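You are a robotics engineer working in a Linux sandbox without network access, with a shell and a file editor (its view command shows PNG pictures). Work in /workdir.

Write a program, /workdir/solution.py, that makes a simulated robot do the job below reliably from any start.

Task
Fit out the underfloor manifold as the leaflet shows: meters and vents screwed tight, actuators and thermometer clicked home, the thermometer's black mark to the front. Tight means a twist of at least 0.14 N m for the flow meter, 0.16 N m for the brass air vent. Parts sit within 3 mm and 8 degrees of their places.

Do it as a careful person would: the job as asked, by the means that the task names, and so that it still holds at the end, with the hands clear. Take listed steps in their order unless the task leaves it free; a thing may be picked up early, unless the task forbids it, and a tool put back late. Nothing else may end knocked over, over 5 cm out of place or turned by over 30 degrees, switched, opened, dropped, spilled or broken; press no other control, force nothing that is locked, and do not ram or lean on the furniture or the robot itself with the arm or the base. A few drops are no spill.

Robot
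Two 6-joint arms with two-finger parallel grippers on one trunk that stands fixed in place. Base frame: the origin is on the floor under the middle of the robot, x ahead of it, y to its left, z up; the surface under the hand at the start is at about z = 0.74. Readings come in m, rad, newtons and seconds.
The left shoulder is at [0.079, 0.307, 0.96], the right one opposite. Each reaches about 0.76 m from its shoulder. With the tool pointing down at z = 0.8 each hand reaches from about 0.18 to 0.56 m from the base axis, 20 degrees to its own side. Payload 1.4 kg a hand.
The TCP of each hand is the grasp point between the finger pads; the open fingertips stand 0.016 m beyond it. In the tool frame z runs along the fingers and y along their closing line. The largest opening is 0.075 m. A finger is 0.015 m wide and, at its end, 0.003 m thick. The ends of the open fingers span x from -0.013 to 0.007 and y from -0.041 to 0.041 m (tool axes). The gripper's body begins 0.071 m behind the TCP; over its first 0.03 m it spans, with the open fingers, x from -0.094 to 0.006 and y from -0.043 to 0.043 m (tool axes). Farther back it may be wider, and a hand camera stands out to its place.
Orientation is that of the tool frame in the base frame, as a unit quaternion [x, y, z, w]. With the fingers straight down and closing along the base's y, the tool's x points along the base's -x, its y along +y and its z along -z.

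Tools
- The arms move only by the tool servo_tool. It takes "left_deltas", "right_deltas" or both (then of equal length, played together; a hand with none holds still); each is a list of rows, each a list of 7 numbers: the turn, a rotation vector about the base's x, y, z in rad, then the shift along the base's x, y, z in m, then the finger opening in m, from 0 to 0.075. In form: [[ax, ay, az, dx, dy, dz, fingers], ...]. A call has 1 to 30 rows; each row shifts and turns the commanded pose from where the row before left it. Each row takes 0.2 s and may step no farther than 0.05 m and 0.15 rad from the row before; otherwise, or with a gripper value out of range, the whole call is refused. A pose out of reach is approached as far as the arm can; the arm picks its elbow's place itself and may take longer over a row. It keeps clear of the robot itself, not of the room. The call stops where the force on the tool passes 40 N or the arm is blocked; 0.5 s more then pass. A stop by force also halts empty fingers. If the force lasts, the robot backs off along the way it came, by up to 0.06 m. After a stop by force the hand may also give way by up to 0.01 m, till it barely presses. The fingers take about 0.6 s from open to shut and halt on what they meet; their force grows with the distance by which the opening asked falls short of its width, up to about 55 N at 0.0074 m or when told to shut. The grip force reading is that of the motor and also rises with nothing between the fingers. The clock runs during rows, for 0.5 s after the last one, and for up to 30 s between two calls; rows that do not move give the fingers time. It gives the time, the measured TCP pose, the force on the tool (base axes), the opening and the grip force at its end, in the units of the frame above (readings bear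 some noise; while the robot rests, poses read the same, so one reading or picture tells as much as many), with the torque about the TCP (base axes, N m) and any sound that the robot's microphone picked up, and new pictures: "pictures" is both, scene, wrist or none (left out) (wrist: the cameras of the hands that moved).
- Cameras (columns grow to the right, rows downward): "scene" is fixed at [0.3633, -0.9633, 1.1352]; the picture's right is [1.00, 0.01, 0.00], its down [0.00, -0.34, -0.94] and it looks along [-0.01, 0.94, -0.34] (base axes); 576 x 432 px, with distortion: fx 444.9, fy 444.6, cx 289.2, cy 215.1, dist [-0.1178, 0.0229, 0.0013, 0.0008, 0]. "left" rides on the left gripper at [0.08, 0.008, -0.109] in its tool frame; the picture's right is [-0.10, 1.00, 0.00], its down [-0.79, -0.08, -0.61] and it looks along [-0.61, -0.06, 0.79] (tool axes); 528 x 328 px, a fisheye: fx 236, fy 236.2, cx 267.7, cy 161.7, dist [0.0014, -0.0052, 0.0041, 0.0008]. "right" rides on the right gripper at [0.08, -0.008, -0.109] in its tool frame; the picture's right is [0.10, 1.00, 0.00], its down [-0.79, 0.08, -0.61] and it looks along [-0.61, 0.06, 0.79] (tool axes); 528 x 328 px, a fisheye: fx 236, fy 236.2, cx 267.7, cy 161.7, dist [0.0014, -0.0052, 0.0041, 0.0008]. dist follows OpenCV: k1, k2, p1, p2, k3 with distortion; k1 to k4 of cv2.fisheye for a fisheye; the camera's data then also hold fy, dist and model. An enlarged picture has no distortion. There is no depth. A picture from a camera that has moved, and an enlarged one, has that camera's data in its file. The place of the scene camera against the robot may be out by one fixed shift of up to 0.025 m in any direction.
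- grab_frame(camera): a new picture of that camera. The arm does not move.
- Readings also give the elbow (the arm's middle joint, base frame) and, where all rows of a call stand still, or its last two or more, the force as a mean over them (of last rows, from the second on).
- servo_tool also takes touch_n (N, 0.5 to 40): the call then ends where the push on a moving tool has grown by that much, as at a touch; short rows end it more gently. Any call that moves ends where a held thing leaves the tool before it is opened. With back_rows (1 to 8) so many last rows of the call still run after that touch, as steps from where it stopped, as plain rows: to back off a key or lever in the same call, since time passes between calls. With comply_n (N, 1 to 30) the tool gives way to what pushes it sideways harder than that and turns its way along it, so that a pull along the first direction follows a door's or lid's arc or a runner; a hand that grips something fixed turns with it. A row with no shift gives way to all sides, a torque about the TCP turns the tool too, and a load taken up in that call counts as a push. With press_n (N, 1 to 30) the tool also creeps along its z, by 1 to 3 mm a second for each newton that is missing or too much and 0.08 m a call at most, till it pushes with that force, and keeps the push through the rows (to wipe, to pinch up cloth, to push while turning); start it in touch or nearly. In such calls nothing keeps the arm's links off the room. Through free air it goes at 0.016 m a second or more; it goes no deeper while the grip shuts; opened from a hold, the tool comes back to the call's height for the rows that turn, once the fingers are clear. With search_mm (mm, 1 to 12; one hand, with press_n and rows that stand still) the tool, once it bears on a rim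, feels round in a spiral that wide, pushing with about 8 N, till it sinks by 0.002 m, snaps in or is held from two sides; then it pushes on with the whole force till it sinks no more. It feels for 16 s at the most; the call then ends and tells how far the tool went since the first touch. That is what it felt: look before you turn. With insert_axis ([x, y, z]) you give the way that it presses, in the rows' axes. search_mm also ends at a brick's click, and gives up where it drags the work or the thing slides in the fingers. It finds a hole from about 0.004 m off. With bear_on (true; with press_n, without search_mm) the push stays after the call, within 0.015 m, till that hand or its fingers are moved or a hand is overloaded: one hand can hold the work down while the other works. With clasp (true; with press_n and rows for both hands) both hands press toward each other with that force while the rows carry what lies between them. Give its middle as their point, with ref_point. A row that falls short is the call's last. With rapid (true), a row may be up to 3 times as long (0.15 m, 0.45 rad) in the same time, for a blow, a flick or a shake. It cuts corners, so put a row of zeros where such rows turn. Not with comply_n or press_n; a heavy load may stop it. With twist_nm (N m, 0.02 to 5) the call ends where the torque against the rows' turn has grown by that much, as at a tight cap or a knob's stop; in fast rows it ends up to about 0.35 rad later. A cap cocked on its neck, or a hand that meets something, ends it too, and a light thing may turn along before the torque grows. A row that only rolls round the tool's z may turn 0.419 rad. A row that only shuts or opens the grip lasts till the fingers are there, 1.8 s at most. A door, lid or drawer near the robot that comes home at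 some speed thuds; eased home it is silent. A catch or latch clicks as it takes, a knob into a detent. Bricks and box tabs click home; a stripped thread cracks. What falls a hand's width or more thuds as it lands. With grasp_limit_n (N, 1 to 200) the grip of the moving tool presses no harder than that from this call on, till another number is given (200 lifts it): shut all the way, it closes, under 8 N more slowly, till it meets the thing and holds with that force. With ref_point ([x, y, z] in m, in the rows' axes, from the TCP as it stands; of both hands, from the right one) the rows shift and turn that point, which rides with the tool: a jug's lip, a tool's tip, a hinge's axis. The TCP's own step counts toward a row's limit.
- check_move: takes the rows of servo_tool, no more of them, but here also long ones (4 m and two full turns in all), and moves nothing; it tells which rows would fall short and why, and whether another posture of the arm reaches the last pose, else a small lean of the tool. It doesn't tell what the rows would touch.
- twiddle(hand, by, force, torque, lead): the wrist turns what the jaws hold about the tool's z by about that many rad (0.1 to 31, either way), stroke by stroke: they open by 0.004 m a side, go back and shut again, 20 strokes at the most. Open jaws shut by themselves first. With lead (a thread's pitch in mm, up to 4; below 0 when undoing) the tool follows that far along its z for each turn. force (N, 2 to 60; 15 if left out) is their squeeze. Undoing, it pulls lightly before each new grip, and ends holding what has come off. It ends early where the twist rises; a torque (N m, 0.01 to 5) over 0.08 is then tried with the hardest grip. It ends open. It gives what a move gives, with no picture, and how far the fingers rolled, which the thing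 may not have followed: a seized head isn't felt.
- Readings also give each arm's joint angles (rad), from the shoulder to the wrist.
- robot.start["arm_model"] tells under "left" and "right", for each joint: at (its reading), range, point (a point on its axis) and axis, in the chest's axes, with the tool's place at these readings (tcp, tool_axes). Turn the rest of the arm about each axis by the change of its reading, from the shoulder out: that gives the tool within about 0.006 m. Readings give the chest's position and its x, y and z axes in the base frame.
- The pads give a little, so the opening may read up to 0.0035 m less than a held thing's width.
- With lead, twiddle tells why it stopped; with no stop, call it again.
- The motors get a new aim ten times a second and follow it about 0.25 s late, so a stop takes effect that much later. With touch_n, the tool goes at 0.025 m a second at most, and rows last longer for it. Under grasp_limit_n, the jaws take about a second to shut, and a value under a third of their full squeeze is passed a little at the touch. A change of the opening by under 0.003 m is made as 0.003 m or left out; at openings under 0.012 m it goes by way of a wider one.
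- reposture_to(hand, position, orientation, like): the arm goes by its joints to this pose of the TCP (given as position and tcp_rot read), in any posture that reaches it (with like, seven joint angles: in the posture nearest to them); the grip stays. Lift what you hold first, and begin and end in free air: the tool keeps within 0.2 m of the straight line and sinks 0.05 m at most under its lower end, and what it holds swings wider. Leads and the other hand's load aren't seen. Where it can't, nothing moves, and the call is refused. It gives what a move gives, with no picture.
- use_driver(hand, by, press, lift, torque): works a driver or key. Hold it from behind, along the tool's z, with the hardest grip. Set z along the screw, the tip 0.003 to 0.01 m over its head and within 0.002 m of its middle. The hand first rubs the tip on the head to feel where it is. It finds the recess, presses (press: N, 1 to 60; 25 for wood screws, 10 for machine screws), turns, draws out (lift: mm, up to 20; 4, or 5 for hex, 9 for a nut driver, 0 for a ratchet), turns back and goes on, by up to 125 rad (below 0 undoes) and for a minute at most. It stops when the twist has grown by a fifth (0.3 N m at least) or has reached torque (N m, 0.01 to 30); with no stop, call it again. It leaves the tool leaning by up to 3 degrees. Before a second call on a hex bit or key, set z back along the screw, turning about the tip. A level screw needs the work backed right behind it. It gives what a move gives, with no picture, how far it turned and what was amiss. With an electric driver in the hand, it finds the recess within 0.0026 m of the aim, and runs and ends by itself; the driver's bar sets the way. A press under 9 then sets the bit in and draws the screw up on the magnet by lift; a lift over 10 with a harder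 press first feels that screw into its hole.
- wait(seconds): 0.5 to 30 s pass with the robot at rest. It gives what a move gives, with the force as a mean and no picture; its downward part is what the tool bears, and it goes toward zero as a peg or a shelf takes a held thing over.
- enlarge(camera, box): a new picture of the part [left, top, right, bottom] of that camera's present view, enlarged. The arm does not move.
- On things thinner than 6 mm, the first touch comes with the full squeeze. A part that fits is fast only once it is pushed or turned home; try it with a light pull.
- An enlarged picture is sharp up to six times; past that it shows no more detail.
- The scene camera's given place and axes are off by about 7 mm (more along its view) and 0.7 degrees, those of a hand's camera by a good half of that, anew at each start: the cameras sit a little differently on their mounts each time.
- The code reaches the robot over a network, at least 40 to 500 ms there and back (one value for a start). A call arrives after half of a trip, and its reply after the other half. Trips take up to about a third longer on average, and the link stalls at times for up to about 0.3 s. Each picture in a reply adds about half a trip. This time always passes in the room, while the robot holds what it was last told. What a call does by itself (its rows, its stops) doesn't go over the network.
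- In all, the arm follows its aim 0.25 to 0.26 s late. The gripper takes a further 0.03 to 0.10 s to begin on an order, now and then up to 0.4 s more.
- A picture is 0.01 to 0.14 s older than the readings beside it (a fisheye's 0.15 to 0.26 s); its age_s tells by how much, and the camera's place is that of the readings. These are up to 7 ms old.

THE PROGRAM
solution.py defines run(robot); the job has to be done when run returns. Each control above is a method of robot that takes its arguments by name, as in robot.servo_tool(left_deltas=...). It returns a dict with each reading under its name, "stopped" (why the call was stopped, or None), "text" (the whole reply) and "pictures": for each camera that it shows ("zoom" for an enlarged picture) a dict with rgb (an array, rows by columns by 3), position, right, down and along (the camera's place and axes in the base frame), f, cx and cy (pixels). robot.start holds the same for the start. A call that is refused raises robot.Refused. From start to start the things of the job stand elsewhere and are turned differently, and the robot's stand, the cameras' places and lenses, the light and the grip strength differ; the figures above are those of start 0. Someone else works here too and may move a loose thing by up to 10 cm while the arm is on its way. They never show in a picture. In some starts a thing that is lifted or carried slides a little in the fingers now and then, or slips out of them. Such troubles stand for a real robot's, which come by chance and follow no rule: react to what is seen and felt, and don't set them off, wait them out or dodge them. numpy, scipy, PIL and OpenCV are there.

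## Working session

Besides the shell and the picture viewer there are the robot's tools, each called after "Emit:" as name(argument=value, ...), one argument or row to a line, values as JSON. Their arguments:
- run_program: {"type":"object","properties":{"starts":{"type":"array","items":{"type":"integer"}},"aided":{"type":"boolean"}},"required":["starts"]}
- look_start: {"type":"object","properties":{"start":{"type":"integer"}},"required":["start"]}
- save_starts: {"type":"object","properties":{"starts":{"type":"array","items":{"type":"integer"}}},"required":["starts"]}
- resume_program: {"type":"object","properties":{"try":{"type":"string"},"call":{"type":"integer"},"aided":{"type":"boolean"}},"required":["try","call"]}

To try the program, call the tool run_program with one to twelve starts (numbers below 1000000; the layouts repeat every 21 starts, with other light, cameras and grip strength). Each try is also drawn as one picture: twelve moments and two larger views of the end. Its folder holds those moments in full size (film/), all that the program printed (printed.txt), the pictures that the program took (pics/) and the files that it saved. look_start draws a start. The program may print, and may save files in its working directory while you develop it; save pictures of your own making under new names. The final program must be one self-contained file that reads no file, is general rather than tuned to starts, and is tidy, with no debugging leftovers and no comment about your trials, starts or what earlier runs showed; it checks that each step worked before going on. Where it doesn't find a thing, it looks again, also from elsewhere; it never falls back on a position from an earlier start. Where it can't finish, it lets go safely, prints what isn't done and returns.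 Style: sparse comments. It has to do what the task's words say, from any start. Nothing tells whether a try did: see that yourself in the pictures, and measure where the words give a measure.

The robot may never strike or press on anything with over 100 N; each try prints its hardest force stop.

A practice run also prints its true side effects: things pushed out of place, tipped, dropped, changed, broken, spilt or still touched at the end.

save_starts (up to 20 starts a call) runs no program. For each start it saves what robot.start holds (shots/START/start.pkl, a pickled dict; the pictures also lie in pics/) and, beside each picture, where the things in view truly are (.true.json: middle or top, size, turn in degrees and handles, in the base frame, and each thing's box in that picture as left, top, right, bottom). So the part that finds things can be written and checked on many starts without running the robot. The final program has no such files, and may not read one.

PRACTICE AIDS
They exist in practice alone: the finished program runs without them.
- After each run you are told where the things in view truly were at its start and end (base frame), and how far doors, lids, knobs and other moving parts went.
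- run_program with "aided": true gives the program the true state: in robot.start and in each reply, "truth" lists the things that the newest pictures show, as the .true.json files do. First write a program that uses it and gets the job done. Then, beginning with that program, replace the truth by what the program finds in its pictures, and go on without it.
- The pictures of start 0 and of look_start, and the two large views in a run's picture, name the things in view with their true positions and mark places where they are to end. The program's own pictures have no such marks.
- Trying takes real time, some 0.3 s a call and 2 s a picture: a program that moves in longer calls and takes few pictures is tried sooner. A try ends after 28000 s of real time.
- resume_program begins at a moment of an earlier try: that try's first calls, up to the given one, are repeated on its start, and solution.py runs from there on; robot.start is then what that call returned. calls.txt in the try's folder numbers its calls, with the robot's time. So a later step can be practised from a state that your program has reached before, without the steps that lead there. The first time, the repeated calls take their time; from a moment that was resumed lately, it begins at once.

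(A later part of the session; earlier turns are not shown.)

```bash
cd /workdir && cat src/65_planner.py src/45_bench.py
```

```text
# ---------------------------------------------------------------- choosing grips and routes

PLAY = 14 * MM
TURN_STEP = 8 * DEG


def pinching(point, R):
    return pose(point - R @ PINCH, R)


@lru_cache(None)
def grips(shape, keyed):
    """Triples of the width between the fingers, the tool's poses in the part's frame, and a cost."""
    found = []
    for heights, step, cost in ((shape.holds, 7.5, 0), (shape.makeshifts, 15, 4)):
        leans, c = np.arange(-180, 180, step) * DEG, shape.cylinders
        for height in heights:
            R, radius = attitude(0, leans), c[(c[:, 2] <= height) & (c[:, 3] >= height), 4].max()
            deeper = np.clip(radius - 13 * MM, 0, 6 * MM) * np.sin(leans) ** 4
            holds = pinching(Z * height + R[..., 2] * deeper[:, None], R)
            holds = holds[[shape.distance(carry(hold, FINGER_CLOUD + Y * radius)).min() > -MM for hold in holds]]
            found.append((2 * radius, np.vstack(SPINS[:, None] @ holds) if keyed else holds, cost))
    if shape is not THERMOMETER:
        R = about(X, np.array([-90, 90]) * DEG)
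        found.append((shape.height, pinching(shape.middle + R @ Z * 4 * MM * (shape is ACTUATOR), R), 0 if shape is ACTUATOR else 4))
    return found


def flank(part, side):
    """The point on that side of the part where a fingertip can push it."""
    outline = carry(part.pose, part.shape.edges[:, :3])
    top = outline[outline @ side >= min((outline @ side).max() - part.shape.radius, part.middle @ side + 0.02), 2].max()
    height = max(top - (11 if part.shape is METER else 9) * MM, outline[:, 2].min() + 4 * MM)
    points = [*part.middle[:2], height] + np.outer(np.arange(0.05, 0, -MM), side)
    return points[np.argmin(part.distance(points, 1).clip(0))]


def likenesses(shape, poses):
    """The poses in which a round part looks the same as in the given ones."""
    turns = SPINS
    if shape in (COLLAR, RING) and poses[0, 2, 2] < 0.5:
        turns = np.r_[SPINS, swung(SPINS, np.pi * X, shape.middle)]
    return (poses[:, None] @ turns).reshape(-1, 4, 4)


@dataclass(eq=False)
class Place:
    """The poses in which a part may be left somewhere, and how far it has to move straight up to come free."""
    poses: np.ndarray
    lift: float = 10 * MM
    snug: bool = False
    risk: np.ndarray = 0.0
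    departure: object = None
    remaining: float = 0.0


class Planner:
    REGRIP = 4

    def __init__(self, bench, arms):
        self.bench, self.arms, self.failures = bench, arms, []

    def awkwardness(self, arm, tools, gap, lift=0, part=None, focus=None):
        """A cost for each tool pose, infinite where it is out of reach or too near to something."""
        flat, costs, cloud = tools.reshape(-1, 4, 4), np.full(tools.shape[:-2], np.inf), hand_cloud(gap)
        index = np.flatnonzero((flat[:, 2, 2] < -0.2) & (np.abs(flat[:, 2, 1]) < 0.45))
        if len(index):
            joints, room = arm.calibration.joints(arm, flat[index])
            room = np.minimum(room, arm.room(shifted(flat[index], Z * lift)))
            index, joints, room = (values[room > 2 * MM] for values in (index, joints, room))
        if not len(index):
            return costs
        poses = flat[index]
        clear = np.minimum(*(self.bench.clearance(shifted(poses, Z * up), cloud, [part], 0.015) for up in (0, 0.025)))
        cost = (np.interp(room / MM, (2, 6, 15), (5, 1, 0)) + np.interp(clear / MM, (1.5, 4, 8, 15), (6, 1.5, 0.5, 0))
                + 100 * self.bench.trespass(poses, cloud) + 8 * poses[:, 2, 1] ** 2 + 0.15 * norm(joints[:, 4:]) ** 2
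                + (poses[:, 2, 0] + 0.25) ** 2)
        for tool in self.failures:
            cost += (norm((poses - tool)[:, :3, 3]) < 0.1) & ((poses * tool)[:, :3, :3].sum((1, 2)) > 2.75)
        if focus is not None:
            eyes = carry(poses, arm.mount[:3, 3]) + Z * lift
            cost += 1.5 * np.any([body.hides(eyes, focus, 0) for body in self.bench.bodies if body is not part], 0)
        costs.flat[index] = np.where(clear > 1.5 * MM, cost, np.inf)
        return costs

    def effort(self, arm, tools, gap, part, place):
        """At a snug place the camera has to see the part's foot, and the thermometer's dial too, which limits the hand's lean."""
        costs = self.awkwardness(arm, tools, gap, place.lift, part, place.poses[0, :3, 3] + Z * place.lift)
        low = 40 * (part.shape is THERMOMETER)
        view = np.interp(tools[..., 2, 0], (-0.8, -0.71, -0.5, -0.1, 0.1, 0.4), (low, 0.05 * low, 0, 0, 2, 60))
        return costs + place.snug * view + np.c_[place.risk]

    def options(self, arm, part, place):
        """For each grip on the part at this place: the least cost, the tool's pose that has it, and the width."""
        found = []
        for width, holds, cost in grips(part.shape, part.keyed):
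            tools = place.poses[:, None] @ holds
            costs = cost + self.effort(arm, tools, width + PLAY, part, place)
            found.append((costs.min(0), tools[costs.argmin(0), np.arange(len(holds))], np.full(len(holds), width)))
        return [np.concatenate(column) for column in zip(*found)]

    def costs(self, part, place):
        return np.array([self.options(arm, part, place)[0] for arm in self.arms])

    def source(self, part):
        poses = part.pose[None]
        return Place(poses if part.keyed else likenesses(part.shape, poses), (25 if part.holder else 10) * MM, bool(part.holder))

    def spots(self, part, shunned=()):
        """A few free spots on the table, handy for one arm or for both."""
        bench, found = self.bench, []
        cells = bench.CELLS[::3, ::3].reshape(-1, 3)
        cells = cells[bench.inland(cells) > 0.055]
        room = np.min([bench.elbow_room(cells, [part])] + [body.distance(cells, 1) - 0.025 for body in shunned], 0)
        ease = np.minimum(room, 0.09) + 0.5 * np.minimum(bench.inland(cells), 0.1) - 0.03 * norm(cells - part.middle)
        strains = [np.abs(norm((cells - arm.base)[:, :2]) - 0.33).clip(0.03) for arm in self.arms]
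        for strain in 2 * strains + [np.maximum(*strains)]:
            merit = np.where(room > 0.04, ease - 0.3 * strain, -np.inf)
            if np.isfinite(merit).any():
                found.append(cells[np.argmax(merit)])
                room[norm(cells - found[-1]) < 0.06] = 0
        return found

    def stands(self, part, spots):
        """Places to stand the part up. One that lay may be let go a little tilted, and then rocks upright."""
        poses = SPINS
        if not part.upright:
            tilted = SPINS @ part.shape.resting(20 * DEG, 0)
            poses = np.r_[SPINS, tilted, tilted @ SPINS[12]]
        risk = 0 if part.shape in (COLLAR, RING, ACTUATOR) else 15
        return [Place(shifted(poses, spot), risk=risk + 25 * (1 - poses[:, 2, 2]), departure=Place(shifted(SPINS, spot))) for spot in spots]

    def stopovers(self, part):
        """Places for a change of grip. A part that stands on its head is let go where it topples onto its side."""
        shape, spots, inverted = part.shape, self.spots(part), part.pose[2, 2] < -0.7

        def place(tilt, yaw, spot):
            return Place(likenesses(shape, shifted(shape.resting(tilt, yaw), spot)[None]))

        stops = self.stands(part, spots) + [place(np.pi, 0, spot) for spot in spots if inverted]
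        if not part.upright:
            side = max(shape.tilts, key=np.sin) if inverted else shape.tilts[1]
            for spot, yaw in itertools.product(spots[:2] + spots[4:], np.arange(0, 360, 45) * DEG):
                lying = place(side, yaw, spot)
                stops.append(replace(place(side + 12 * DEG, yaw, spot), departure=lying) if inverted else lying)
        return stops

    def refuges(self, arm):
        """Places for the held part, the last of them just over the table however it sits in the fingers."""
        tools = pose(R=attitude(*grid(np.arange(0, 360, 30) * DEG, np.arange(-10, 45, 5) * DEG).T))
        tools[:, 2, 3] = 2.5 * MM - carry(tools, arm.cloud)[..., 2].min(1)
        poses = tools @ arm.grip
        return ([replace(stop, remaining=20) for stop in self.stopovers(arm.held)]
                + [Place(shifted(poses, spot), risk=-8 * poses[:, 2, 2], remaining=55) for spot in self.spots(arm.held)])

    def route(self, part, goals):
        """The arm to pick the part up, the further cost for each grip, and the places where it may go next."""
        start, places = self.costs(part, self.source(part)), list(goals)
        onward = np.min([self.costs(part, goal) for goal in goals] + [np.inf + start], 0)
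        if (start + onward).min() > start.min() + onward.min() + self.REGRIP + 1 or np.isinf(onward.min()):
            stops = self.stopovers(part)
            arrive = [self.costs(part, stop) for stop in stops]
            depart = [self.costs(part, stop.departure) if stop.departure else costs for stop, costs in zip(stops, arrive)]
            for stop, arriving, departing in 3 * list(zip(stops, arrive, depart)):
                stop.remaining = self.REGRIP + (departing + onward).min()
                onward = np.minimum(onward, arriving + stop.remaining)
            places += stops
        if np.isinf(start + onward).all():
            raise Trouble(f"there is no way to get at the {part.shape.name}")
        which = (start + onward).min(1).argmin()
        return self.arms[which], onward[which], places

    def destination(self, arm, places):
        """The best of the places for the part as it is held, and the tool's pose there."""
        choices = []
        for place in places:
            tools = place.poses @ inv(arm.grip)
            costs = place.remaining + self.effort(arm, tools[:, None], arm.gap + 0.6 * PLAY, arm.held, place)
            choices.append((costs.min(), place, tools[costs.argmin()]))
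        cost, place, tool = min(choices, key=lambda choice: choice[0], default=(np.inf, None, None))
        if np.isinf(cost):
            raise Trouble(f"the {arm.held.shape.name} sits awkwardly in the fingers")
        return place, tool

    def ease(self, part, shift=np.zeros(3)):
        """The cost of the best grip on the part if it lay so much farther on."""
        source = self.source(part)
        return self.costs(part, replace(source, poses=shifted(source.poses, shift))).min()

    def rake(self, part):
        """The arm and the tool's poses that drag a far part to where it is easier to grip, if that is worth it.

        With the hand rolled on its side, the camera no longer keeps it from leaning far out.
        """
        best = min(self.ease(part) - 1.5, 25), None, None
        for arm, roll in itertools.product(self.arms, (-90 * DEG, 90 * DEG)):
            out = (part.middle - arm.base) * (1, 1, 0)
            if part.holder or best[0] < 0 or norm(out) < 0.6:
                continue
            drags = -np.outer(np.arange(-0.02, 0.17, 0.01), unit(out))
            R = attitude(heading(out), np.arange(20, 64) * DEG) @ about(Z, roll)
            tools = pose((flank(part, unit(out)) + drags)[:, None] - R @ TIP, R)
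            reached = arm.room(tools) > 4 * MM
            tools = tools[np.arange(len(drags)), reached.argmax(1)]
            clear = np.minimum.accumulate(self.bench.clearance(tools, hand_cloud(0), [part]) * reached.any(1))[2:]
            costs = [min(30, self.ease(part, drag)) if room > 3 * MM else 30 for drag, room in zip(drags[2:], clear)]
            total = np.convolve([30, *costs, 30], (0.2, 0.6, 0.2), "valid") + 5 * norm(drags[2:]) + np.interp(clear / MM, (3, 4, 12), (99, 2, 0))
            if total.min() < best[0]:
                best = total.min(), arm, tools[:total.argmin() + 3]
        return best[1:]

    def shove(self, part):
        """The arm and the tool's poses that push a hemmed-in part out to where it can be gripped."""
        bench, outline, cloud = self.bench, part.shape.edges[:, :3], hand_cloud(0)
        best = min(self.ease(part) - 4, 30), None, None
        yaw, lean, roll = grid(np.arange(0, 360, 30) * DEG, np.arange(-30, 65, 15) * DEG, span(40, 20) * DEG).T
        R = attitude(yaw, lean) @ about(X, roll)
        for way in circle(1, 16) if best[0] > 5 and not part.holder else ():
            drags = np.outer(np.arange(0, 0.19, 0.015), way)
            room, inland = bench.clearance(shifted(part.pose, drags + 2 * MM * Z), outline, [part]), bench.inland(part.middle + drags)
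            drags = drags[np.minimum.accumulate((room > min(0, room[0]) - 1.5 * MM) & (inland >= min(0.05, inland[0])))]
            tools, pushes = pose(flank(part, -way) - 0.015 * way - R @ TIP, R), []
            for arm in self.arms if len(drags) > 2 else ():
                starts = tools[arm.room(tools) > 4 * MM]
                clear = np.minimum(*(bench.clearance(shifted(starts, Z * up), cloud) for up in (0, 0.025)))
                for tool in starts[np.argsort(-clear)[:min(12, (clear > 2.5 * MM).sum())]]:
                    path = shifted(tool, drags)
                    clear = np.minimum.accumulate(np.minimum(bench.clearance(path, cloud, [part]), arm.room(path)))
                    pushes.append((np.interp(clear / MM, (2, 2.5, 10), (99, 4, 0)) + 100 * bench.trespass(path, cloud), arm, path))
            for end in range(2, len(drags) * bool(pushes), 2):
                costs, arm, path = min(pushes, key=lambda push: push[0][end])
                total = costs[end] + 30 * norm(drags[end])
                if total < best[0]:
                    best = min(best, (total + self.ease(part, drags[end - 1]), arm, path[:end + 1]), key=lambda choice: choice[0])
        return best[1:]

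    def nudge(self, part):
        arm, tools = self.rake(part)
        return (arm, tools) if arm else self.shove(part)

    def way_out(self, arm):
        """The level shift after which the held part can be lifted without catching under anything."""
        shifts = np.vstack([circle(radius, 12) for radius in np.arange(0, 0.05, 0.01)])[11:]
        steps = [(0.5, 6)] + [(1, up) for up in range(6, 80, 12)]
        clear = [self.bench.clearance(shifted(arm.tool, share * shifts + up * MM * Z), arm.cloud, [arm.held], 4 * MM) for share, up in steps]
        return shifts[np.argmax(np.min(clear, 0) - 0.1 * norm(shifts))]

    def stroke(self, part):
        """The arm and the tool's poses for the longest clockwise turn of an upright part."""
        point, best = carry(part.pose, Z * part.shape.holds[0]), (3, None, None)
        for arm, lean in itertools.product(self.arms, np.arange(0, 50, 5) * DEG):
            tools = pinching(point, attitude(heading(point - arm.base) - span(120 * DEG, TURN_STEP), lean))
            clear = self.bench.clearance(tools, hand_cloud(2 * part.shape.radius + PLAY), [part, self.bench.manifold])
            free = (arm.room(tools) > 7 * MM) & (arm.room(shifted(tools, 0.04 * Z)) > 4 * MM) & (clear > 6 * MM)
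            free &= self.bench.clearance(tools, PALM_CLOUD, [part]) > 6 * MM
            free &= self.bench.trespass(tools, arm.cloud) < 5 * MM
            bounds = np.flatnonzero(np.diff(np.r_[False, free, False]))
            for first, last in bounds.reshape(-1, 2):
                if last - first - 5 * lean > best[0]:
                    best = last - first - 5 * lean, arm, tools[first:last]
        if not best[1]:
            raise Trouble(f"there is no room to turn the {part.shape.name}")
        return best[1:]

    def handle(self, point, gap, shift=np.zeros(3), part=None):
        """The arm and the tool's pose for taking hold at a point and shifting it, best along the fingers."""
        tools = pinching(point, attitude(*grid(np.arange(0, 360, 15) * DEG, np.arange(0, 55, 5) * DEG).T))
        costs = np.array([self.awkwardness(arm, tools, gap, 0.03, part)
                          + np.interp(arm.room(shifted(tools, shift)), (0, 0.02), (20, 0)) for arm in self.arms])
        which, best = np.unravel_index(np.argmin(costs - 3 * np.abs(tools[:, :3, 2] @ unit(shift))), costs.shape)
        return self.arms[which], tools[best]


# ---------------------------------------------------------------- what stands on the table

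class Bench:
    CELL = 0.005
    CELLS = np.stack(np.meshgrid(np.arange(0.1, 0.9, CELL), span(0.72, CELL), TABLE, indexing="ij"), -1)[:, :, 0]

    def __init__(self):
        self.manifold, self.rack, self.parts = None, None, []
        self.upset = set()  # kinds of which a part has fallen, been laid down or gone missing
        self.stand = Body(STAND, np.eye(4))
        self.bare = np.zeros(self.CELLS.shape[:2], bool)
        self.depths = np.zeros(self.bare.shape)

    @property
    def bodies(self):
        return [body for body in (self.manifold, self.rack, self.stand, *self.parts) if body]

    def of(self, shape):
        return [part for part in self.parts if part.shape is shape]

    @property
    def loose(self):
        return [part for part in self.parts if not part.holder]

    def assembly(self, holder):
        """The holder as one body with the parts that sit fast in it, and all other bodies."""
        load = [p for p in self.parts if p.holder is holder and p.shape not in (COLLAR, RING)]
        shape = holder.shape.laden([(p.shape, p.offset[:3, 3]) for p in load])
        return Body(shape, holder.pose), [body for body in self.bodies if body is not holder and body not in load]

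    def move(self, holder, where):
        holder.pose = where
        for part in self.parts:
            if part.holder is holder:
                part.pose = where @ part.offset

    def floor(self, points):
        """The points moved up or down onto the table, the manifold's plate or the rack."""
        points = points * (1, 1, 0) + TABLE * Z
        for body, height in ((self.manifold, 18 * MM), (self.rack, 20 * MM)):
            if body:
                points[body.covers(points), 2] += height
        return points

    def lay(self, part, eye, tilt=None):
        """The pose of a part seen from eye, put to rest along the line of sight."""
        axis, shape = part.pose[:3, 2], part.shape
        tilt = tilt or np.arccos(np.clip(axis[2], -1, 1))
        rest = shape.resting(0 if tilt < 15 * DEG else tilt, heading(axis))
        turned = swung(part.pose, np.cross(axis, rest[:3, 2]), part.middle)
        outline = carry(turned, shape.edges[:, :3])
        foot = outline[outline[:, 2] < outline[:, 2].min() + 4 * MM].mean(0)
        height = self.floor(foot[None])[0, 2] + carry(rest, shape.middle)[2]
        sight = part.middle - eye
        return shifted(turned, sight * (height - part.middle[2]) / sight[2])

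    def chart(self, picture):
        """Notes where the picture shows table top. The rest is off the table or taken by unknown things."""
        def depth(mask):
            return cv2.distanceTransform(mask.astype(np.uint8), cv2.DIST_L2, 5) * self.CELL

        cells = self.CELLS
        wood = (picture.at(picture.tint("wood"), picture.project(cells)) > 0) & (norm(cells - picture.eye) < 0.65)
        self.bare |= depth(depth(wood) < 0.012) < 0.012
        for body in filter(None, (self.manifold, self.rack)):
            self.bare |= body.covers(cells)
        top = depth(depth(~self.bare) < 0.045) > 0.045
        self.depths = depth(top) - depth(~top)

    def inland(self, points):
        """How far the points lie within the known table top."""
        index = np.clip(np.rint((points - self.CELLS[0, 0])[..., :2] / self.CELL), 0, np.array(self.bare.shape) - 1).astype(int)
        return self.depths[index[..., 0], index[..., 1]]

    def trespass(self, poses, cloud):
        """How deep the cloud would be in the unknown things at the back, taken as slopes like the leaflet's."""
        points = carry(poses, cloud[::5])
        heights = TABLE + np.minimum(0.02 - 2 * self.inland(points), 0.3)
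        return np.where(points[..., 0] > 0.52, heights - points[..., 2], 0).max(1).clip(0) / 2

    def elbow_room(self, points, ignore=()):
        """The level distance of points on the table from the nearest thing."""
        others = [body for body in self.bodies if body not in ignore]
        return np.min([body.distance(points + 0.012 * Z, 1) for body in others], 0)

    def clearance(self, poses, cloud, ignore=(), within=0.02):
        """The least distance of the cloud from all things at each of the poses; that from the table counts threefold."""
        if len(poses) > 150:
            return np.concatenate([self.clearance(half, cloud, ignore, within) for half in np.array_split(poses, 2)])
        points = carry(poses, cloud)
        least = np.minimum(within, 3 * (points[..., 2].min(1) - TABLE))
        index, which = np.nonzero(points[..., 2] < TABLE + 0.17 + within)
        x, y, z = lower = points[index, which].T.copy()
        first, last = lower.min(1, initial=9), lower.max(1, initial=-9)
        for body in self.bodies:
            low, high = body.bounds(within)
            if body not in ignore and (low < last).all() and (high > first).all():
                near = (z < high[2]) & (x > low[0]) & (x < high[0]) & (y > low[1]) & (y < high[1])
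                if near.any():
                    np.minimum.at(least, index[near], body.distance(np.c_[x[near], y[near], z[near]], within))
        return least
```

```bash
cd /workdir && cat src/60_worker.py; cat dev/sub.py dev/mk.sh dev/dd.sh
```

```text
# ---------------------------------------------------------------- getting about and keeping track of things

class Worker:
    def __init__(self, robot):
        self.calibration, self.bench = Calibration(), Bench()
        self.arms = [Arm(robot, name, self.calibration) for name in ("right", "left")]
        self.active, self.disoriented = self.arms[1], False

    def travel(self, arm, target):
        """Goes to the target over everything in the way; the other arm first makes room."""
        if arm is not self.active:
            self.park(self.arms[arm is self.arms[0]])
            self.active = arm
        self.cross(arm, target)

    def park(self, arm):
        if norm(arm.tool[:3, 3] - arm.berth[:3, 3]) > 0.04:
            self.cross(arm, arm.berth)

    def cross(self, arm, target):
        start, ways, heights = arm.goal, [], TABLE + np.array([0, 0.11, 0.15, 0.19, 0.22, 0.25, 0.28])
        above = [[arm.aloft(end, height) for height in np.unique(heights.clip(end[2, 3]))] for end in (start, target)]
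        for corners in sorted(itertools.product(*above), key=lambda pair: pair[0][2, 3] + pair[1][2, 3]):
            path = arm.sweep([start, *corners, target])
            clear = self.bench.clearance(np.r_[[start], path], arm.cloud, [arm.held], 0.03)
            between = np.minimum(norm(path[:, :3, 3] - start[:3, 3]), norm(path[:, :3, 3] - target[:3, 3]))
            lack = (np.minimum(0.025, min(clear[0], clear[-1]) - MM + 0.15 * between) - clear[1:]).max()
            ways.append((lack, path))
            if lack <= 0:
                break
        if not arm.follow(min(ways, key=lambda way: way[0])[1], rest=2):
            raise Trouble(f"the {arm.name} arm was held up on its way")
        arm.aim = nudged(arm.aim, 0.3 * twist_between(arm.aim, arm.reading))

    def see_fingers(self, arm):
        picture, sensitivity = arm.zoom(arm.tool[:3, 3], 0.055, masked=False), self.calibration.finger_sensitivity
        result = search(Body(fingertip_shape(arm.gap), arm.tool), [picture], [], self.calibration.spread(sensitivity(arm), factor=1.3))
        if result.score > 0.55:
            self.calibration.learn(arm, result, lambda: arm.tool, sensitivity)

    def track(self, arm, picture):
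        """Corrects the arm's calibration and the manifold's place by a picture of the manifold."""
        calibration, (whole, others) = self.calibration, self.bench.assembly(self.bench.manifold)
        result = search(whole, [picture], others, calibration.spread(calibration.manifold_sensitivity(arm), factor=1.5))
        if result.score < 0.39 or result.count < 80:
            return False
        calibration.learn(arm, result, lambda: calibration.manifold, calibration.manifold_sensitivity)
        self.bench.move(self.bench.manifold, calibration.manifold)
        arm.restate(picture)
        return True

    def orient(self, arm):
        self.disoriented = not self.track(arm, arm.look())
        if self.disoriented:
            raise Trouble("the manifold is not where it was")

    def observe(self, arm, body, picture):
        """Corrects the place of a body that rests on something, and with it the arm's calibration."""
        calibration, others = self.calibration, [b for b in self.bench.bodies if b is not body and b.holder is not body]
        round_ = body.upright and body.shape in NEEDED and body.shape is not THERMOMETER
        freedom = leeway([0.3 if body.upright else 1.5] * 2 + [0 if round_ else 5], (6, 6, 0.8))

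        def sensitivity(arm):
            return calibration.sensitivity(arm, body.pose[:3, 3])

        result = search(body, [picture], others, calibration.spread(sensitivity(arm), freedom, 1.5))
        colour = tint_scores(Body(body.shape, result.pose), picture, others, result.pose, 1)
        if result.score < np.interp(colour, (0, 0.5, 0.9), (0.6, 0.42, 0.34)) or result.count < 25:
            return False
        self.bench.move(body, calibration.learn(arm, result, lambda: body.pose, sensitivity, freedom))
        arm.restate(picture)
        return True

    def views(self, arm, points, count):
        """Pictures from one place after another, each showing the most of the points that were seen least."""
        poses, sample = arm.lookouts(), Picture(arm.lens, arm.mount)
        poses = poses[self.bench.trespass(poses, arm.cloud) == 0]
        sample.mask_hand(np.eye(4), arm.WIDE, 5 * MM)
        local = carry(inv(poses), points)
        pixels = sample.project(local)
        shown = (sample.at(sample.blind, pixels) == 0) * np.interp(pixels[..., 1], (10, 30, 130, 200), (0, 1, 1, 0.2))
        shown /= 1 + (norm(local - sample.eye) / 0.45) ** 5
        if self.bench.manifold:
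            block = Body(BARS, self.bench.manifold.pose)
            shown *= [~block.hides(points, eye, 0) | block.covers(points) for eye in carry(poses, sample.eye)]
        wanted, joints = np.ones(len(points)), inverse(arm.base, poses)[0]
        for _ in range(count):
            best = np.argmax(shown @ wanted / (1 + 0.1 * norm(joints - arm.q)))
            if not arm.held:
                arm.opening = arm.WIDE
            self.travel(arm, poses[best])
            if not arm.held and self.calibration.finger_doubt(arm) > MM:
                self.see_fingers(arm)
            yield arm.look()
            wanted *= 1 - 0.9 * shown[best] / (shown[best].max() + 1e-9)
            shown[norm(joints - joints[best]) < 0.6] = 0

    def find_manifold(self, arm):
        centre = self.bench.manifold.middle if self.bench.manifold else np.array([0.5, 0.03, 0.8])
        sightings = 0
        for picture in self.views(arm, centre + grid(span(0.12, 0.03), span(0.21, 0.03), [0]), 8):
            if not (self.bench.manifold and self.track(arm, picture)):
                result = hunt(MANIFOLD, picture, [], expanses(MANIFOLD, picture))
                if result.score < 0.41 or result.colour < 0.7:
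                    continue
                self.calibration.move_manifold(result.pose, 0.02, 0.05)
                self.bench.manifold = self.bench.manifold or Body(MANIFOLD, result.pose)
                self.bench.move(self.bench.manifold, self.calibration.manifold)
                sightings = 0
                if not self.track(arm, picture):
                    continue
            sightings += 1
            if sightings == 2:
                self.disoriented = False
                return self.take_stock(arm, picture)
        raise Trouble("the manifold is not to be seen")

    def see_rack(self, arm, picture):
        bench = self.bench
        load = [(p.shape, p.offset[:3, 3]) for p in bench.parts if p.holder is bench.rack] if bench.rack else RACK_HOLES
        rack = bench.rack or Body(RACK, None)
        rack.shape, before = RACK.laden(load), rack.pose
        seen = bench.rack and self.observe(arm, rack, picture)
        if not seen:
            result = hunt(rack.shape, picture, [bench.manifold], expanses(RACK, picture))
            rack.pose = pose((*result.pose[:2, 3], TABLE), about(Z, heading(result.pose[:3, 0])))
            seen = result.score > 0.42 and result.colour > 0.65 and self.observe(arm, rack, picture)
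        rack.shape, rack.pose = RACK, rack.pose if seen else before
        if seen and not bench.rack:
            bench.rack = rack
            for shape, offset in load:
                bench.parts.append(Body(shape, rack.pose @ pose(offset)))
                bench.parts[-1].attach(rack)
        return seen

    def take_stock(self, arm, picture, within=1.0):
        """Forgets parts that are no longer where they were, and looks closely at anything that may be a part."""
        bench, present = self.bench, []
        bench.chart(picture)
        for part in bench.loose:
            others = [body for body in bench.bodies if body is not part]
            if norm(part.middle - picture.eye) < 0.33 and picture.sees(part.middle + circle(0.02, 8), others).all():
                around = shifted(part.pose, grid(span(0.024, 0.004), span(0.024, 0.004), [0]))
                if tint_scores(part, picture, others, around, 1).max() < 0.5:
                    bench.parts.remove(part)
                elif norm(part.middle - arm.tool[:3, 3]) > 0.16 or self.observe(arm, part, picture):
                    present.append(part)
        spots = bench.floor(bench.CELLS[(bench.depths > -0.02) & (norm(bench.CELLS - arm.tool[:3, 3]) < within)])
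        spots = spots[np.min([norm(spots - each.base) for each in self.arms], 0) < 0.79]
        for shape in NEEDED if bench.rack else (COLLAR, ACTUATOR, RING):
            inland = spots if shape is COLLAR else spots[bench.inland(spots) > 0.015]
            for spot in suspects(shape, picture, bench.bodies, inland)[:6]:
                wanted = self.missing([shape]) or any(p.shape is shape and p not in present
                                                      and norm(p.middle - spot) < 0.13 for p in bench.loose)
                if wanted and picture.sees(spot[None] + Z * shape.radius, bench.bodies)[0]:
                    self.identify(arm, shape, spot, present)

    def identify(self, arm, shape, spot, present):
        bench, picture = self.bench, arm.zoom(spot + Z * shape.radius, 0.06)
        rivals = sorted((p for p in bench.loose if p.shape is shape and p not in present), key=lambda p: norm(p.middle - spot))
        others = [body for body in bench.bodies if body not in rivals]
        spots = spot + grid(span(0.03, 0.003), span(0.03, 0.003), [0])
        free = hunt(shape, picture, others, spots, [0] if shape in {COLLAR, RING} - bench.upset else shape.tilts)
        holes = [carry(bench.rack.pose, offset) for kind, offset in RACK_HOLES if kind is shape]
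        lodged = [hunt(shape, picture, others, hole[None]) for hole in holes if norm(hole - spot) < 0.04]
        best = max([free, *lodged], key=lambda each: each.score + 0.5 * each.colour)
        best = best if plausible(shape, picture, best) else None
        if shape in bench.upset and best not in lodged:
            best = rummage(shape, picture, others, spots) or best
        if not best:
            return
        part, core = Body(shape, best.pose), carry(best.pose, shape.skin.mean(0, keepdims=True))
        if any(body.distance(core, 1) < (9 if body in bench.loose else 4) * MM for body in others if body is not bench.rack):
            return
        if rivals and (len(bench.of(shape)) >= NEEDED[shape] or norm(rivals[0].middle - part.middle) < 0.04):
            bench.parts.remove(rivals[0])
            if norm(rivals[0].middle - part.middle) < 0.02:
                part, rivals[0].pose = rivals[0], part.pose
        if best not in lodged:
            part.pose = bench.lay(part, picture.eye)
        else:
            part.pose = pose(min(holes, key=lambda hole: norm(hole - part.middle)), about(Z, heading(part.pose[:3, 0])))
            part.attach(bench.rack)
        bench.parts.append(part)
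        present.append(part)

    def missing(self, shapes=NEEDED):
        return [shape for shape in shapes if sum(part.mishaps < 3 for part in self.bench.of(shape)) < NEEDED[shape]]

    def scan(self, arm, points, count, shapes=NEEDED):
        for picture in self.views(arm, points, count):
            self.track(arm, picture)
            if not self.bench.rack:
                self.see_rack(arm, picture)
            self.take_stock(arm, picture)
            if not self.missing(shapes):
                return

    @staticmethod
    def half(arm):
        return grid(np.arange(0.22, 0.78, 0.04), np.arange(-0.1, 0.6, 0.04) * arm.side, [TABLE + 0.01])

    def survey(self, count, shapes=NEEDED):
        for arm in self.arms:
            if self.missing(shapes):
                self.scan(arm, self.half(arm), count, shapes)
def sub(f,a,b):
    f='/workdir/'+f if '/' in f else [g for g in __import__('glob').glob('/workdir/src/*') if f in g.split('/')[-1]][0]
    s=open(f).read(); assert s.count(a)==1,(f,s.count(a),a); open(f,'w').write(s.replace(a,b))
def cut(f,a,b,new):
    """replace from the start of a up to the start of b (None: end of file)"""
    f='/workdir/'+f if '/' in f else [g for g in __import__('glob').glob('/workdir/src/*') if f in g.split('/')[-1]][0]
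    s=open(f).read(); assert s.count(a)==1,(f,s.count(a),a); i=s.index(a); j=len(s) if b is None else s.index(b,i+1); open(f,'w').write(s[:i]+new+s[j:])
#!/bin/bash
cd /workdir; cat src/*.py dev/hooks.py "$@" dev/tail.py > solution.py; python -m py_compile solution.py && wc -l solution.py
#!/bin/bash
cd /workdir; printf "%s\n" "$@" | xargs -P2 -I{} sh -c 'timeout 570 python dev/dry.py {} 2>&1 | tail -4 | uniq | cut -c1-170'
```

```bash
cd /workdir && cat dev/jump.py dev/r.sh; ls runs/027*; grep -n "Setback\|not done\|Not done" runs/027*/*61*/printed.txt | head; cat dev/trace.py
```

```text
import re,glob,sys,numpy as np,json
out=[]
for f in sorted(sum([glob.glob('/workdir/runs/%s_*/dev.txt'%r) for r in sys.argv[1:]],[])):
    L=open(f).read().split('\n');cur=None
    for i,l in enumerate(L):
        m=re.search(r'\* insert (flow meter|air vent) ([lr]) .*az (-?\d+) lean (-?\d+) room (-?\d+)',l)
        if m: cur=m;S=[];n=0;continue
        if not cur: continue
        if '] ' in l and ' sight ' in l: n=0
        m=re.search(r'send +\d+ +lag (\[.*?\]) .*gap [\d.]+/(\d+)N',l)
        if m: S.append((np.array(json.loads(m[1])),int(m[2]),n));n+=1
        if len(S)>2 and S[-3][1]>1 and S[-2][1]<=1:
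            az=np.radians(int(cur[3]));R=np.array([[np.cos(az),np.sin(az),0],[-np.sin(az),np.cos(az),0]])
            out.append((np.linalg.norm((S[-2][0]-S[-3][0])[:2]),f.split('/')[3],cur[1][-5:],cur[2],int(cur[4]),int(cur[5]),S[-2][2],np.round(R@(S[-2][0]-S[-3][0]),1).tolist(),np.round(R@(S[-1][0]-S[-3][0]),1).tolist(),any('TROUBLE' in x for x in L[i:i+5])));cur=None
print(len(out),np.percentile([o[0] for o in out],[50,90,97]).round(1),'side after rise',np.percentile([abs(o[8][1]) for o in out],[50,90,97,100]).round(1))
for o in sorted(out,reverse=True)[:8]+[o for o in out if o[-1]]: print(round(o[0],1),*o[1:])
#!/bin/bash
# r.sh RUN START FROM TO [exclude] 
cd /workdir; awk -F'[][]' -v a=$3 -v b=$4 '/^\[/ && $2>=a && $2<=b' runs/$1_start$2/dev.txt | grep -Ev "${5:-zzzz}" | sed 's/\.0\([],]\)/\1/g; s/, /,/g; s/  */ /g' | cut -c1-${6:-130}
runs/027_start57:
calls.txt
dbg
dev.txt
film
film.png
log.pkl
pics
printed.txt
solution.py

runs/027_start58:
calls.txt
dbg
dev.txt
film
film.png
log.pkl
pics
printed.txt
solution.py

runs/027_start59:
calls.txt
dbg
dev.txt
film
film.png
log.pkl
pics
printed.txt
solution.py

runs/027_start60:
calls.txt
dbg
dev.txt
film
film.png
log.pkl
pics
printed.txt
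solution.py

runs/027_start61:
calls.txt
dbg
dev.txt
film
film.png
log.pkl
pics
printed.txt
solution.py

runs/027_start62:
calls.txt
dbg
dev.txt
film
film.png
log.pkl
pics
printed.txt
solution.py

runs/027_start63:
calls.txt
dbg
dev.txt
film
film.png
log.pkl
pics
printed.txt
solution.py

runs/027_start64:
calls.txt
dbg
dev.txt
film
film.png
log.pkl
pics
printed.txt
solution.py

runs/027_start65:
calls.txt
dbg
dev.txt
film
film.png
log.pkl
pics
printed.txt
solution.py

runs/027_start66:
calls.txt
dbg
dev.txt
film
film.png
log.pkl
pics
printed.txt
solution.py
def _st(arm):
    d = twist_between(arm.aim, arm.reading)
    return 'lag %s %s F %s T %s gap %.1f/%.0fN' % (mm(d[3:]), dg(d[:3]), arm.force.tolist(), arm.torque.tolist(), arm.gap * 1e3, arm.reply[arm.name + '_finger_force'])
def _tl(arm, T):
    return '%s %s az %.0f lean %.0f room %.0f' % (arm.name[0], mm(T[:3, 3], 0), np.degrees(heading(np.cross(T[:3, 1], Z))), np.degrees(np.arctan2(-T[2, 0], -T[2, 2])), arm.room(T) * 1e3)
def _pt(p): return '%s%s@%s' % (p.shape.name.split()[-1], '' if p.upright else '(L%.0f az%.0f)' % (np.degrees(np.arccos(p.pose[2, 2])), np.degrees(heading(p.pose[:3, 2]))), mm(p.middle, 0))
def _wrap(cls, name, before=None, after=None):
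    if not hasattr(cls, name): return
    f = getattr(cls, name)
    def g(*a, **k):
        if before: dlog(before(*a, **k))
        r = f(*a, **k)
        if after:
            t = after(r, *a, **k)
            if t: dlog(t)
        return r
    setattr(cls, name, g)
_wrap(Arm, 'send', after=lambda r, arm, rows, **k: '      send %d %s' % (len(rows), _st(arm)))
_wrap(Arm, 'settle', after=lambda r, arm, *a, **k: '    settle %.1f' % (r * 1e3))
_wrap(Arm, 'feel', after=lambda r, arm, *a, **k: '  feel left %.1f %s' % (r * 1e3, _st(arm)))
_wrap(Arm, 'grasp', after=lambda r, arm, w, *a: '  grasp %.1f %s' % (w * 1e3, _st(arm)))
_wrap(Handler, 'take', before=lambda s, arm, p, T, w: '* take %s %s' % (_pt(p), _tl(arm, T)))
_wrap(Handler, 'see_grip', after=lambda r, s, arm, *a: '  grip %s %s tilt %s' % (r, mm(arm.grip[:3, 3]), dg(arm.grip[:2, 2])))
_wrap(Handler, 'put_down', before=lambda s, arm, T: '* put_down %s -> %s' % (_tl(arm, T), _pt(Body(arm.held.shape, T @ arm.grip))))
_wrap(Fitter, 'pull', before=lambda s, sh: '* pull %s from %s %s' % (mm(sh), mm(s.bench.manifold.pose[:2, 3]), dg(s.calibration.state[62])), after=lambda r, s, sh: '* pulled %s %s' % (mm(s.bench.manifold.pose[:2, 3]), dg(s.calibration.state[62])))
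_wrap(Fitter, 'sight', after=lambda r, s, arm, seat: '  sight %s tilt %s' % (mm(s.offset(seat, arm.held)), dg(arm.held.pose[:2, 2])))
_wrap(Fitter, 'insert', before=lambda s, arm, seat, T: '* insert %s %s' % (seat.shape.name, _tl(arm, T)))
_wrap(Planner, 'stroke', after=lambda r, s, p: '* stroke %d deg %s' % (8 * len(r[1]) - 8, _tl(r[0], r[1][0])))
_wrap(Fitter, 'fit_out', after=lambda r, s, seat: '* DONE %s %s t=%.0f cpu=%.0f' % (seat.shape.name, mm(seat.home[:2], 0), s.active.reply['time_s'], _time.process_time()))
_wrap(Fitter, 'press', before=lambda s, seat: '* press', after=lambda r, s, seat: '* pressed twist %s' % dg(s.twist(seat.part)))
_wrap(Handler, 'read_dial', after=lambda r, s, p, pic: '  dial %s' % dg(s.twist(p)))
_wrap(Fitter, 'look_round', after=lambda r, s: '* stock %s missing %s' % (' '.join(_pt(p) for p in s.bench.loose).replace('.0', '').replace(', ', ','), [m.name for m in s.missing()]))
_wrap(Fitter, 'centred', after=lambda r, *a: '* centred %s' % r)
_wrap(Fitter, 'tighten', after=lambda r, *a: '* tighten %s' % r)
_wrap(Planner, 'rake', after=lambda r, s, p: r[0] and '* rake %s %s %s lean %s roll %+d' % (_pt(p), r[0].name, mm(carry(r[1][[0, -1]], TIP), 0), dg(np.arccos(-r[1][[0, -1], 2, 2]), 0), np.sign(r[1][0, 2, 1])))
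_ts = Worker.take_stock
def _ts2(s, *a):
    b = list(s.bench.parts); _ts(s, *a)
    rem = [p for p in b if p not in s.bench.parts]; add = [p for p in s.bench.parts if p not in b]
    far = lambda A, B: [_pt(p) for p in A if all(norm(p.middle - o.middle) > .012 for o in B)]
    if far(rem, add) or far(add, rem): dlog('* stock' if far(rem, add) else '  stock', '-', *far(rem, add), '+', *far(add, rem))
Worker.take_stock = _ts2
_T0 = Trouble.__init__
Trouble.__init__ = lambda s, *a: (dlog('* TROUBLE', *a), _T0(s, *a))[1]
def scene(robot, P, half=.05):
    d = robot.start['pictures']['scene']; C = camera_pose(d); p = carry(inv(C), P); u = p[:2] / p[2]; u = u * (1 + d['dist'][0] * (u @ u)) * d['f'] + (d['cx'], d['cy']); s = half * d['f'] / norm(p)
    r = robot.enlarge(camera='scene', box=[int(x) for x in (max(0, u[0] - s * 4 / 3), max(0, u[1] - s), min(576, u[0] + s * 4 / 3), min(432, u[1] + s))])
    _N[0] += 1; cv2.imwrite('%s/%04d.jpg' % (DBG['dir'], _N[0]), r['pictures']['zoom']['rgb'][..., ::-1]); dlog('   scene#%d' % _N[0])
def truth(robot, arm, name, near):
    r = robot.grab_frame(camera=arm.name if arm else 'scene')
    L = [t for t in r.get('truth', []) if name in t['name']]; M = [t for t in r.get('truth', []) if 'manifold' in t['name']]
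    if L and M:
        t = min(L, key=lambda t: norm(t['centre'] - near))
        dlog('* TRUTH', t['name'], mm(carry(inv(pose((*M[0]['centre'][:2], TABLE), about(Z, M[0]['yaw'] * DEG))), t['centre'])), {k: v for k, v in t.items() if k not in ('box', 'size', 'name', 'centre')}, M[0]['centre'], M[0]['yaw'])
    else: dlog('* TRUTH none', len(L), len(M))
START = int(_os.getcwd().split('start')[-1].split('_')[0]) if 'start' in _os.getcwd() else -1grep: runs/027*/*61*/printed.txt: No such file or directory
```

```bash
cd /workdir && grep -n "^\[.*\* " runs/027_start61/dev.txt | grep -n "vent\|TROUBLE" | head -20 | cut -c1-170; cat dev/t9.py; python dev/jump.py 019 020 022 027
```

```text
7:162:[131] * TROUBLE the actuator is askew in the fingers
8:164:[133] * TROUBLE the actuator slipped out of the fingers
16:314:[251] * TROUBLE the actuator slipped out of the fingers
26:508:[405] * TROUBLE the adapter ring sits awkwardly in the fingers
45:930:[750] * TROUBLE the flow meter slipped out of the fingers
47:959:[775] * TROUBLE the flow meter sits awkwardly in the fingers
54:1111:[902] * take vent@[437.0, 509.0, 784.0] l [435.0, 507.0, 801.0] az 28 lean 15 room 103
55:1125:[913] * insert air vent l [382.0, -87.0, 864.0] az -44 lean 15 room 31
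58:1214:[987] * DONE air vent [146.0, -48.0] t=1425 cpu=127
59:1220:[993] * take vent@[496.0, 473.0, 784.0] l [491.0, 471.0, 800.0] az 29 lean 30 room 122
60:1234:[1004] * insert air vent l [478.0, -83.0, 886.0] az -59 lean 30 room 24
61:1261:[1025] * TROUBLE the air vent has not stayed in its seat
62:1283:[1047] * TROUBLE there is no way to get at the air vent
63:1286:[1049] * TROUBLE there is no way to get at the air vent
64:1288:[1050] * TROUBLE there is no way to get at the air vent
67:1351:[1131] * TROUBLE there is no way to get at the air vent
68:1406:[1204] * TROUBLE there is no way to get at the air vent
69:1459:[1274] * TROUBLE there is no way to get at the air vent
70:1514:[1346] * TROUBLE there is no way to get at the air vent
71:1566:[1417] * TROUBLE there is no way to get at the air vent
__name__='x';exec(open('/workdir/dev/dry.py').read())
import io,contextlib
s=int(sys.argv[1]);rng=np.random.default_rng(s)
for sh,i,tilt in 2*[(THERMOMETER,10,180)]+[(THERMOMETER,10,90),(ACTUATOR,18,180),(ACTUATOR,18,93),(VENT,5,180),(VENT,5,90),(VENT,5,0),(METER,3,95),(METER,3,0),(RING,14,90),(COLLAR,9,90)]:
    p=np.array([rng.uniform(.3,.6),rng.uniform(-.45,.5),TABLE]);az=rng.uniform(-180,180)
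    def edit(F):
        def work():
            F.persist(F.look_round);F.persist(F.draw_near);b=F.bench
            for seat in F.seats[:i]:
                seat.part=next(q for q in b.of(seat.shape) if q.holder is not b.manifold);seat.part.pose=b.manifold.pose@pose(seat.home);seat.part.attach(b.manifold);seat.done=True
            t=next(q for q in b.of(sh) if q.holder is not b.manifold)
            while b.elbow_room(p[None],[t])[0]<.04: p[:2]=rng.uniform((.3,-.45),(.6,.5))
            t.holder=None;t.pose=shifted(sh.resting(tilt*DEG,az*DEG),p);F.ATTEMPTS=3;F.persist(F.fit_out,F.seats[i])
        F.work=work
    o=io.StringIO()
    with contextlib.redirect_stdout(o): F=dry(s,'/tmp/dry%d.txt'%s,edit)
    print(sh.name,tilt,mm(p,0)[:2],round(az),F.seats[i].done,set(l[9:] for l in o.getvalue().split('\n')[:-2]),' '.join(m[1]+(m[2] or '') for l in open('/tmp/dry%d.txt'%s) if sh.name.split()[-1] in l and (m:=re.search(r'\* (take|insert|put_down|shove|rake)(?:.*\((L\d+))?',l))),flush=True)
199 [0.9 2.5 3.8] side after rise [0.9 2.8 3.7 6.1]
6.1 019_start53  vent l 15 30 7 [6.1, -0.1] [11.1, -1.2] False
4.6 027_start66  vent l 30 25 3 [3.9, 2.5] [6.5, 3.7] False
4.4 019_start34 meter l 8 23 6 [-4.2, -1.2] [-2.1, -0.6] False
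4.2 019_start54  vent l 30 24 4 [4.0, 1.3] [10.7, 2.6] False
4.2 022_start39  vent l 22 41 4 [4.2, 0.4] [7.0, 1.0] False
4.0 027_start57  vent l 38 34 4 [3.0, 2.6] [8.1, 4.0] False
3.8 022_start41 meter l 23 41 4 [3.8, 0.5] [6.5, 0.5] False
3.8 019_start72  vent l 45 31 5 [3.4, -1.7] [9.0, -6.0] False
3.1 027_start61  vent l 30 24 5 [2.8, 1.2] [5.7, 2.2] True
```

```bash
cd /workdir && sed -n 1234,1262p runs/027_start61/dev.txt | sed 's/\.0\([],]\)/\1/g; s/, /,/g; s/  */ /g' | cut -c1-150; grep -n "VENT =" -A8 src/20_shapes.py | cut -c1-220; grep -n "METER =" -A6 src/20_shapes.py | cut -c1-220; grep -n "def hand_cloud" -B14 -A8 src/20_shapes.py | cut -c1-200
```

```text
[1004] * insert air vent l [478,-83,886] az -59 lean 30 room 24
[1005] send 22 lag [-0.4,5.5,-2.2] [0.3,0.4,0.9] F [0.47,0.03,-0.36] T [0.04,0,-0.03] gap 30.6/25N
[1007] fit#310 manifold s=0.64 n=362 u=3 d=[1.1,2.1,0.3] [0,0,0.2]
[1007] fit#311 air vent s=0.71 n=140 u=1 d=[0,-0,-1.7] [-0.1,-0.2,0]
[1007] grip True [18.3,0.1,42.6] tilt [-28.7,0.1]
[1007] sight [-3.4,-2.6,26] tilt [0.3,-0]
[1008] send 1 lag [2.6,1,0.6] [-0.5,-0.3,0.5] F [-3.5,3.2,-1.9] T [-0.01,-0.04,0.04] gap 30.6/24N
[1009] send 2 lag [-1.2,2.8,-5.6] [0.6,1,0.3] F [1.9,-1.5,-1] T [0.04,0.04,-0.01] gap 30.6/25N
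[1010] send 2 lag [-1.2,2.1,-0.4] [0.4,0.7,0.3] F [-2,2.5,-1.4] T [0.01,0.03,0.02] gap 30.6/24N
[1011] send 2 lag [-0.8,2.3,1.8] [0.3,0.6,0.4] F [-0.1,-0.6,0] T [0.06,0.02,0.01] gap 30.6/24N
[1012] send 2 lag [-1.8,2.2,-3.1] [0.7,1,0.2] F [2.4,-2.1,-2.2] T [0,0.02,-0.01] gap 30.6/24N
[1012] feel left -3.9 lag [-1.8,2.2,-3.1] [0.7,1,0.2] F [2.4,-2.1,-2.2] T [0,0.02,-0.01] gap 30.6/24N
[1015] fit#312 manifold s=0.66 n=334 u=2 d=[0.1,-1.3,0.9] [-0.1,-0.1,-0.1]
[1015] fit#313 air vent s=0.72 n=138 u=0 d=[0,0,-0] [0,-0,-0]
[1015] grip True [18.3,0.1,42.6] tilt [-28.7,0]
[1015] sight [-1.1,-0.1,9] tilt [0.5,-0.4]
[1016] send 2 lag [-3.5,3,-4.4] [0.5,1.1,0.2] F [2,-1.5,-1.1] T [0.03,0.05,0] gap 30.6/24N
[1017] send 2 lag [-2.4,2.6,-0.2] [0.2,0.7,0.1] F [-2.4,1.8,-1.4] T [0.02,0.06,0.02] gap 30.8/25N
[1018] send 2 lag [-3.1,2.9,-0.8] [0.4,0.9,0.1] F [0.8,-1.5,-0.6] T [0.04,0.07,-0.02] gap 30.8/25N
[1019] send 2 lag [-3.3,3,-0.1] [0.3,0.9,0.1] F [-0.8,0.9,-1.8] T [0.04,0.06,-0.01] gap 30.8/25N
[1020] send 2 lag [-3.8,3.6,0.1] [0.3,0.9,0.1] F [0.9,-0.7,4.6] T [0.04,0.06,0] gap 30.8/26N
[1020] feel left -0.1 lag [-3.8,3.6,0.1] [0.3,0.9,0.1] F [0.9,-0.7,4.6] T [0.04,0.06,0] gap 30.8/26N
[1020] feel left -0.1 lag [-3.8,3.6,0.1] [0.3,0.9,0.1] F [0.9,-0.7,4.6] T [0.04,0.06,0] gap 30.8/26N
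[1021] send 2 lag [-1.3,1.8,-0.9] [-0,0.3,0.2] F [1.59,-1.46,1.04] T [-0.02,0.06,0.05] gap 39.0/0N
[1022] send 4 lag [1,-0.2,3.7] [-1.1,-0.8,0.2] F [-3.8,3.8,-0.9] T [-0.03,-0.02,0.01] gap 39.0/0N
[1025] fit#314 manifold s=0.65 n=248 u=1 d=[-1.5,0.6,-1.1] [0.2,0.2,-0]
[1025] fit#315 air vent s=0.19 n=149 u=0 d=[-0,0,0.2] [-0.2,-0.4,-0]
[1025] * TROUBLE the air vent has not stayed in its seat
[1026] send 3 lag [-2.7,3.7,-3.4] [0.5,0.5,0.2] F [3.7,-2.9,1.5] T [0.03,0.03,0.02] gap 39.0/0N
266-                                for p, q in zip(sections, sections[1:]) for i in range(5)]), axis=0) * MM
267-
268-
269-def palm_cloud():
270-    angles = np.arange(12) * np.pi / 6
271-    motors = [(-44 + 33 * np.cos(a), 33 * np.sin(a), z) for a in angles for z in range(-100, -280, -22)]
272-    return np.vstack([grid(np.linspace(-94, 6, 9), span(48, 12), [-60]), grid((-94, -44, 6), span(48, 16), (-75, -90)),
273-                      motors, grid(range(0, 80, 10), (-10, 10), [-120]), grid((72, 90, 108), (-20, 0, 20), (-104, -140))]) * MM
274-
275-
276-FINGER_CLOUD, PALM_CLOUD = finger_cloud(), palm_cloud()
277-PINCH, TIP = np.array([(-1, 0, 9), (0, 0, 16)]) * MM
278-
279-
280:def hand_cloud(gap):
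281-    finger = FINGER_CLOUD + (0, gap / 2, 0)
282-    return np.vstack([finger, finger * (1, -1, 1), PALM_CLOUD])
283-
284-
285-# A finger's outline as its camera sees it: outer edge, tip and inner edge.
286-FINGER_OUTLINE = ([(2.8, 18.2, -34.6), (2.8, 7.8, -9.3), (2.8, 3.6, 14.5)], [(4.4, 0.4, 16), (4.4, 1.8, 16)],
287-                  [(-10.3, -0.27, 15), (-21.4, 0.05, 4.9), (-45.7, 2.2, -17.9)])
288-
```

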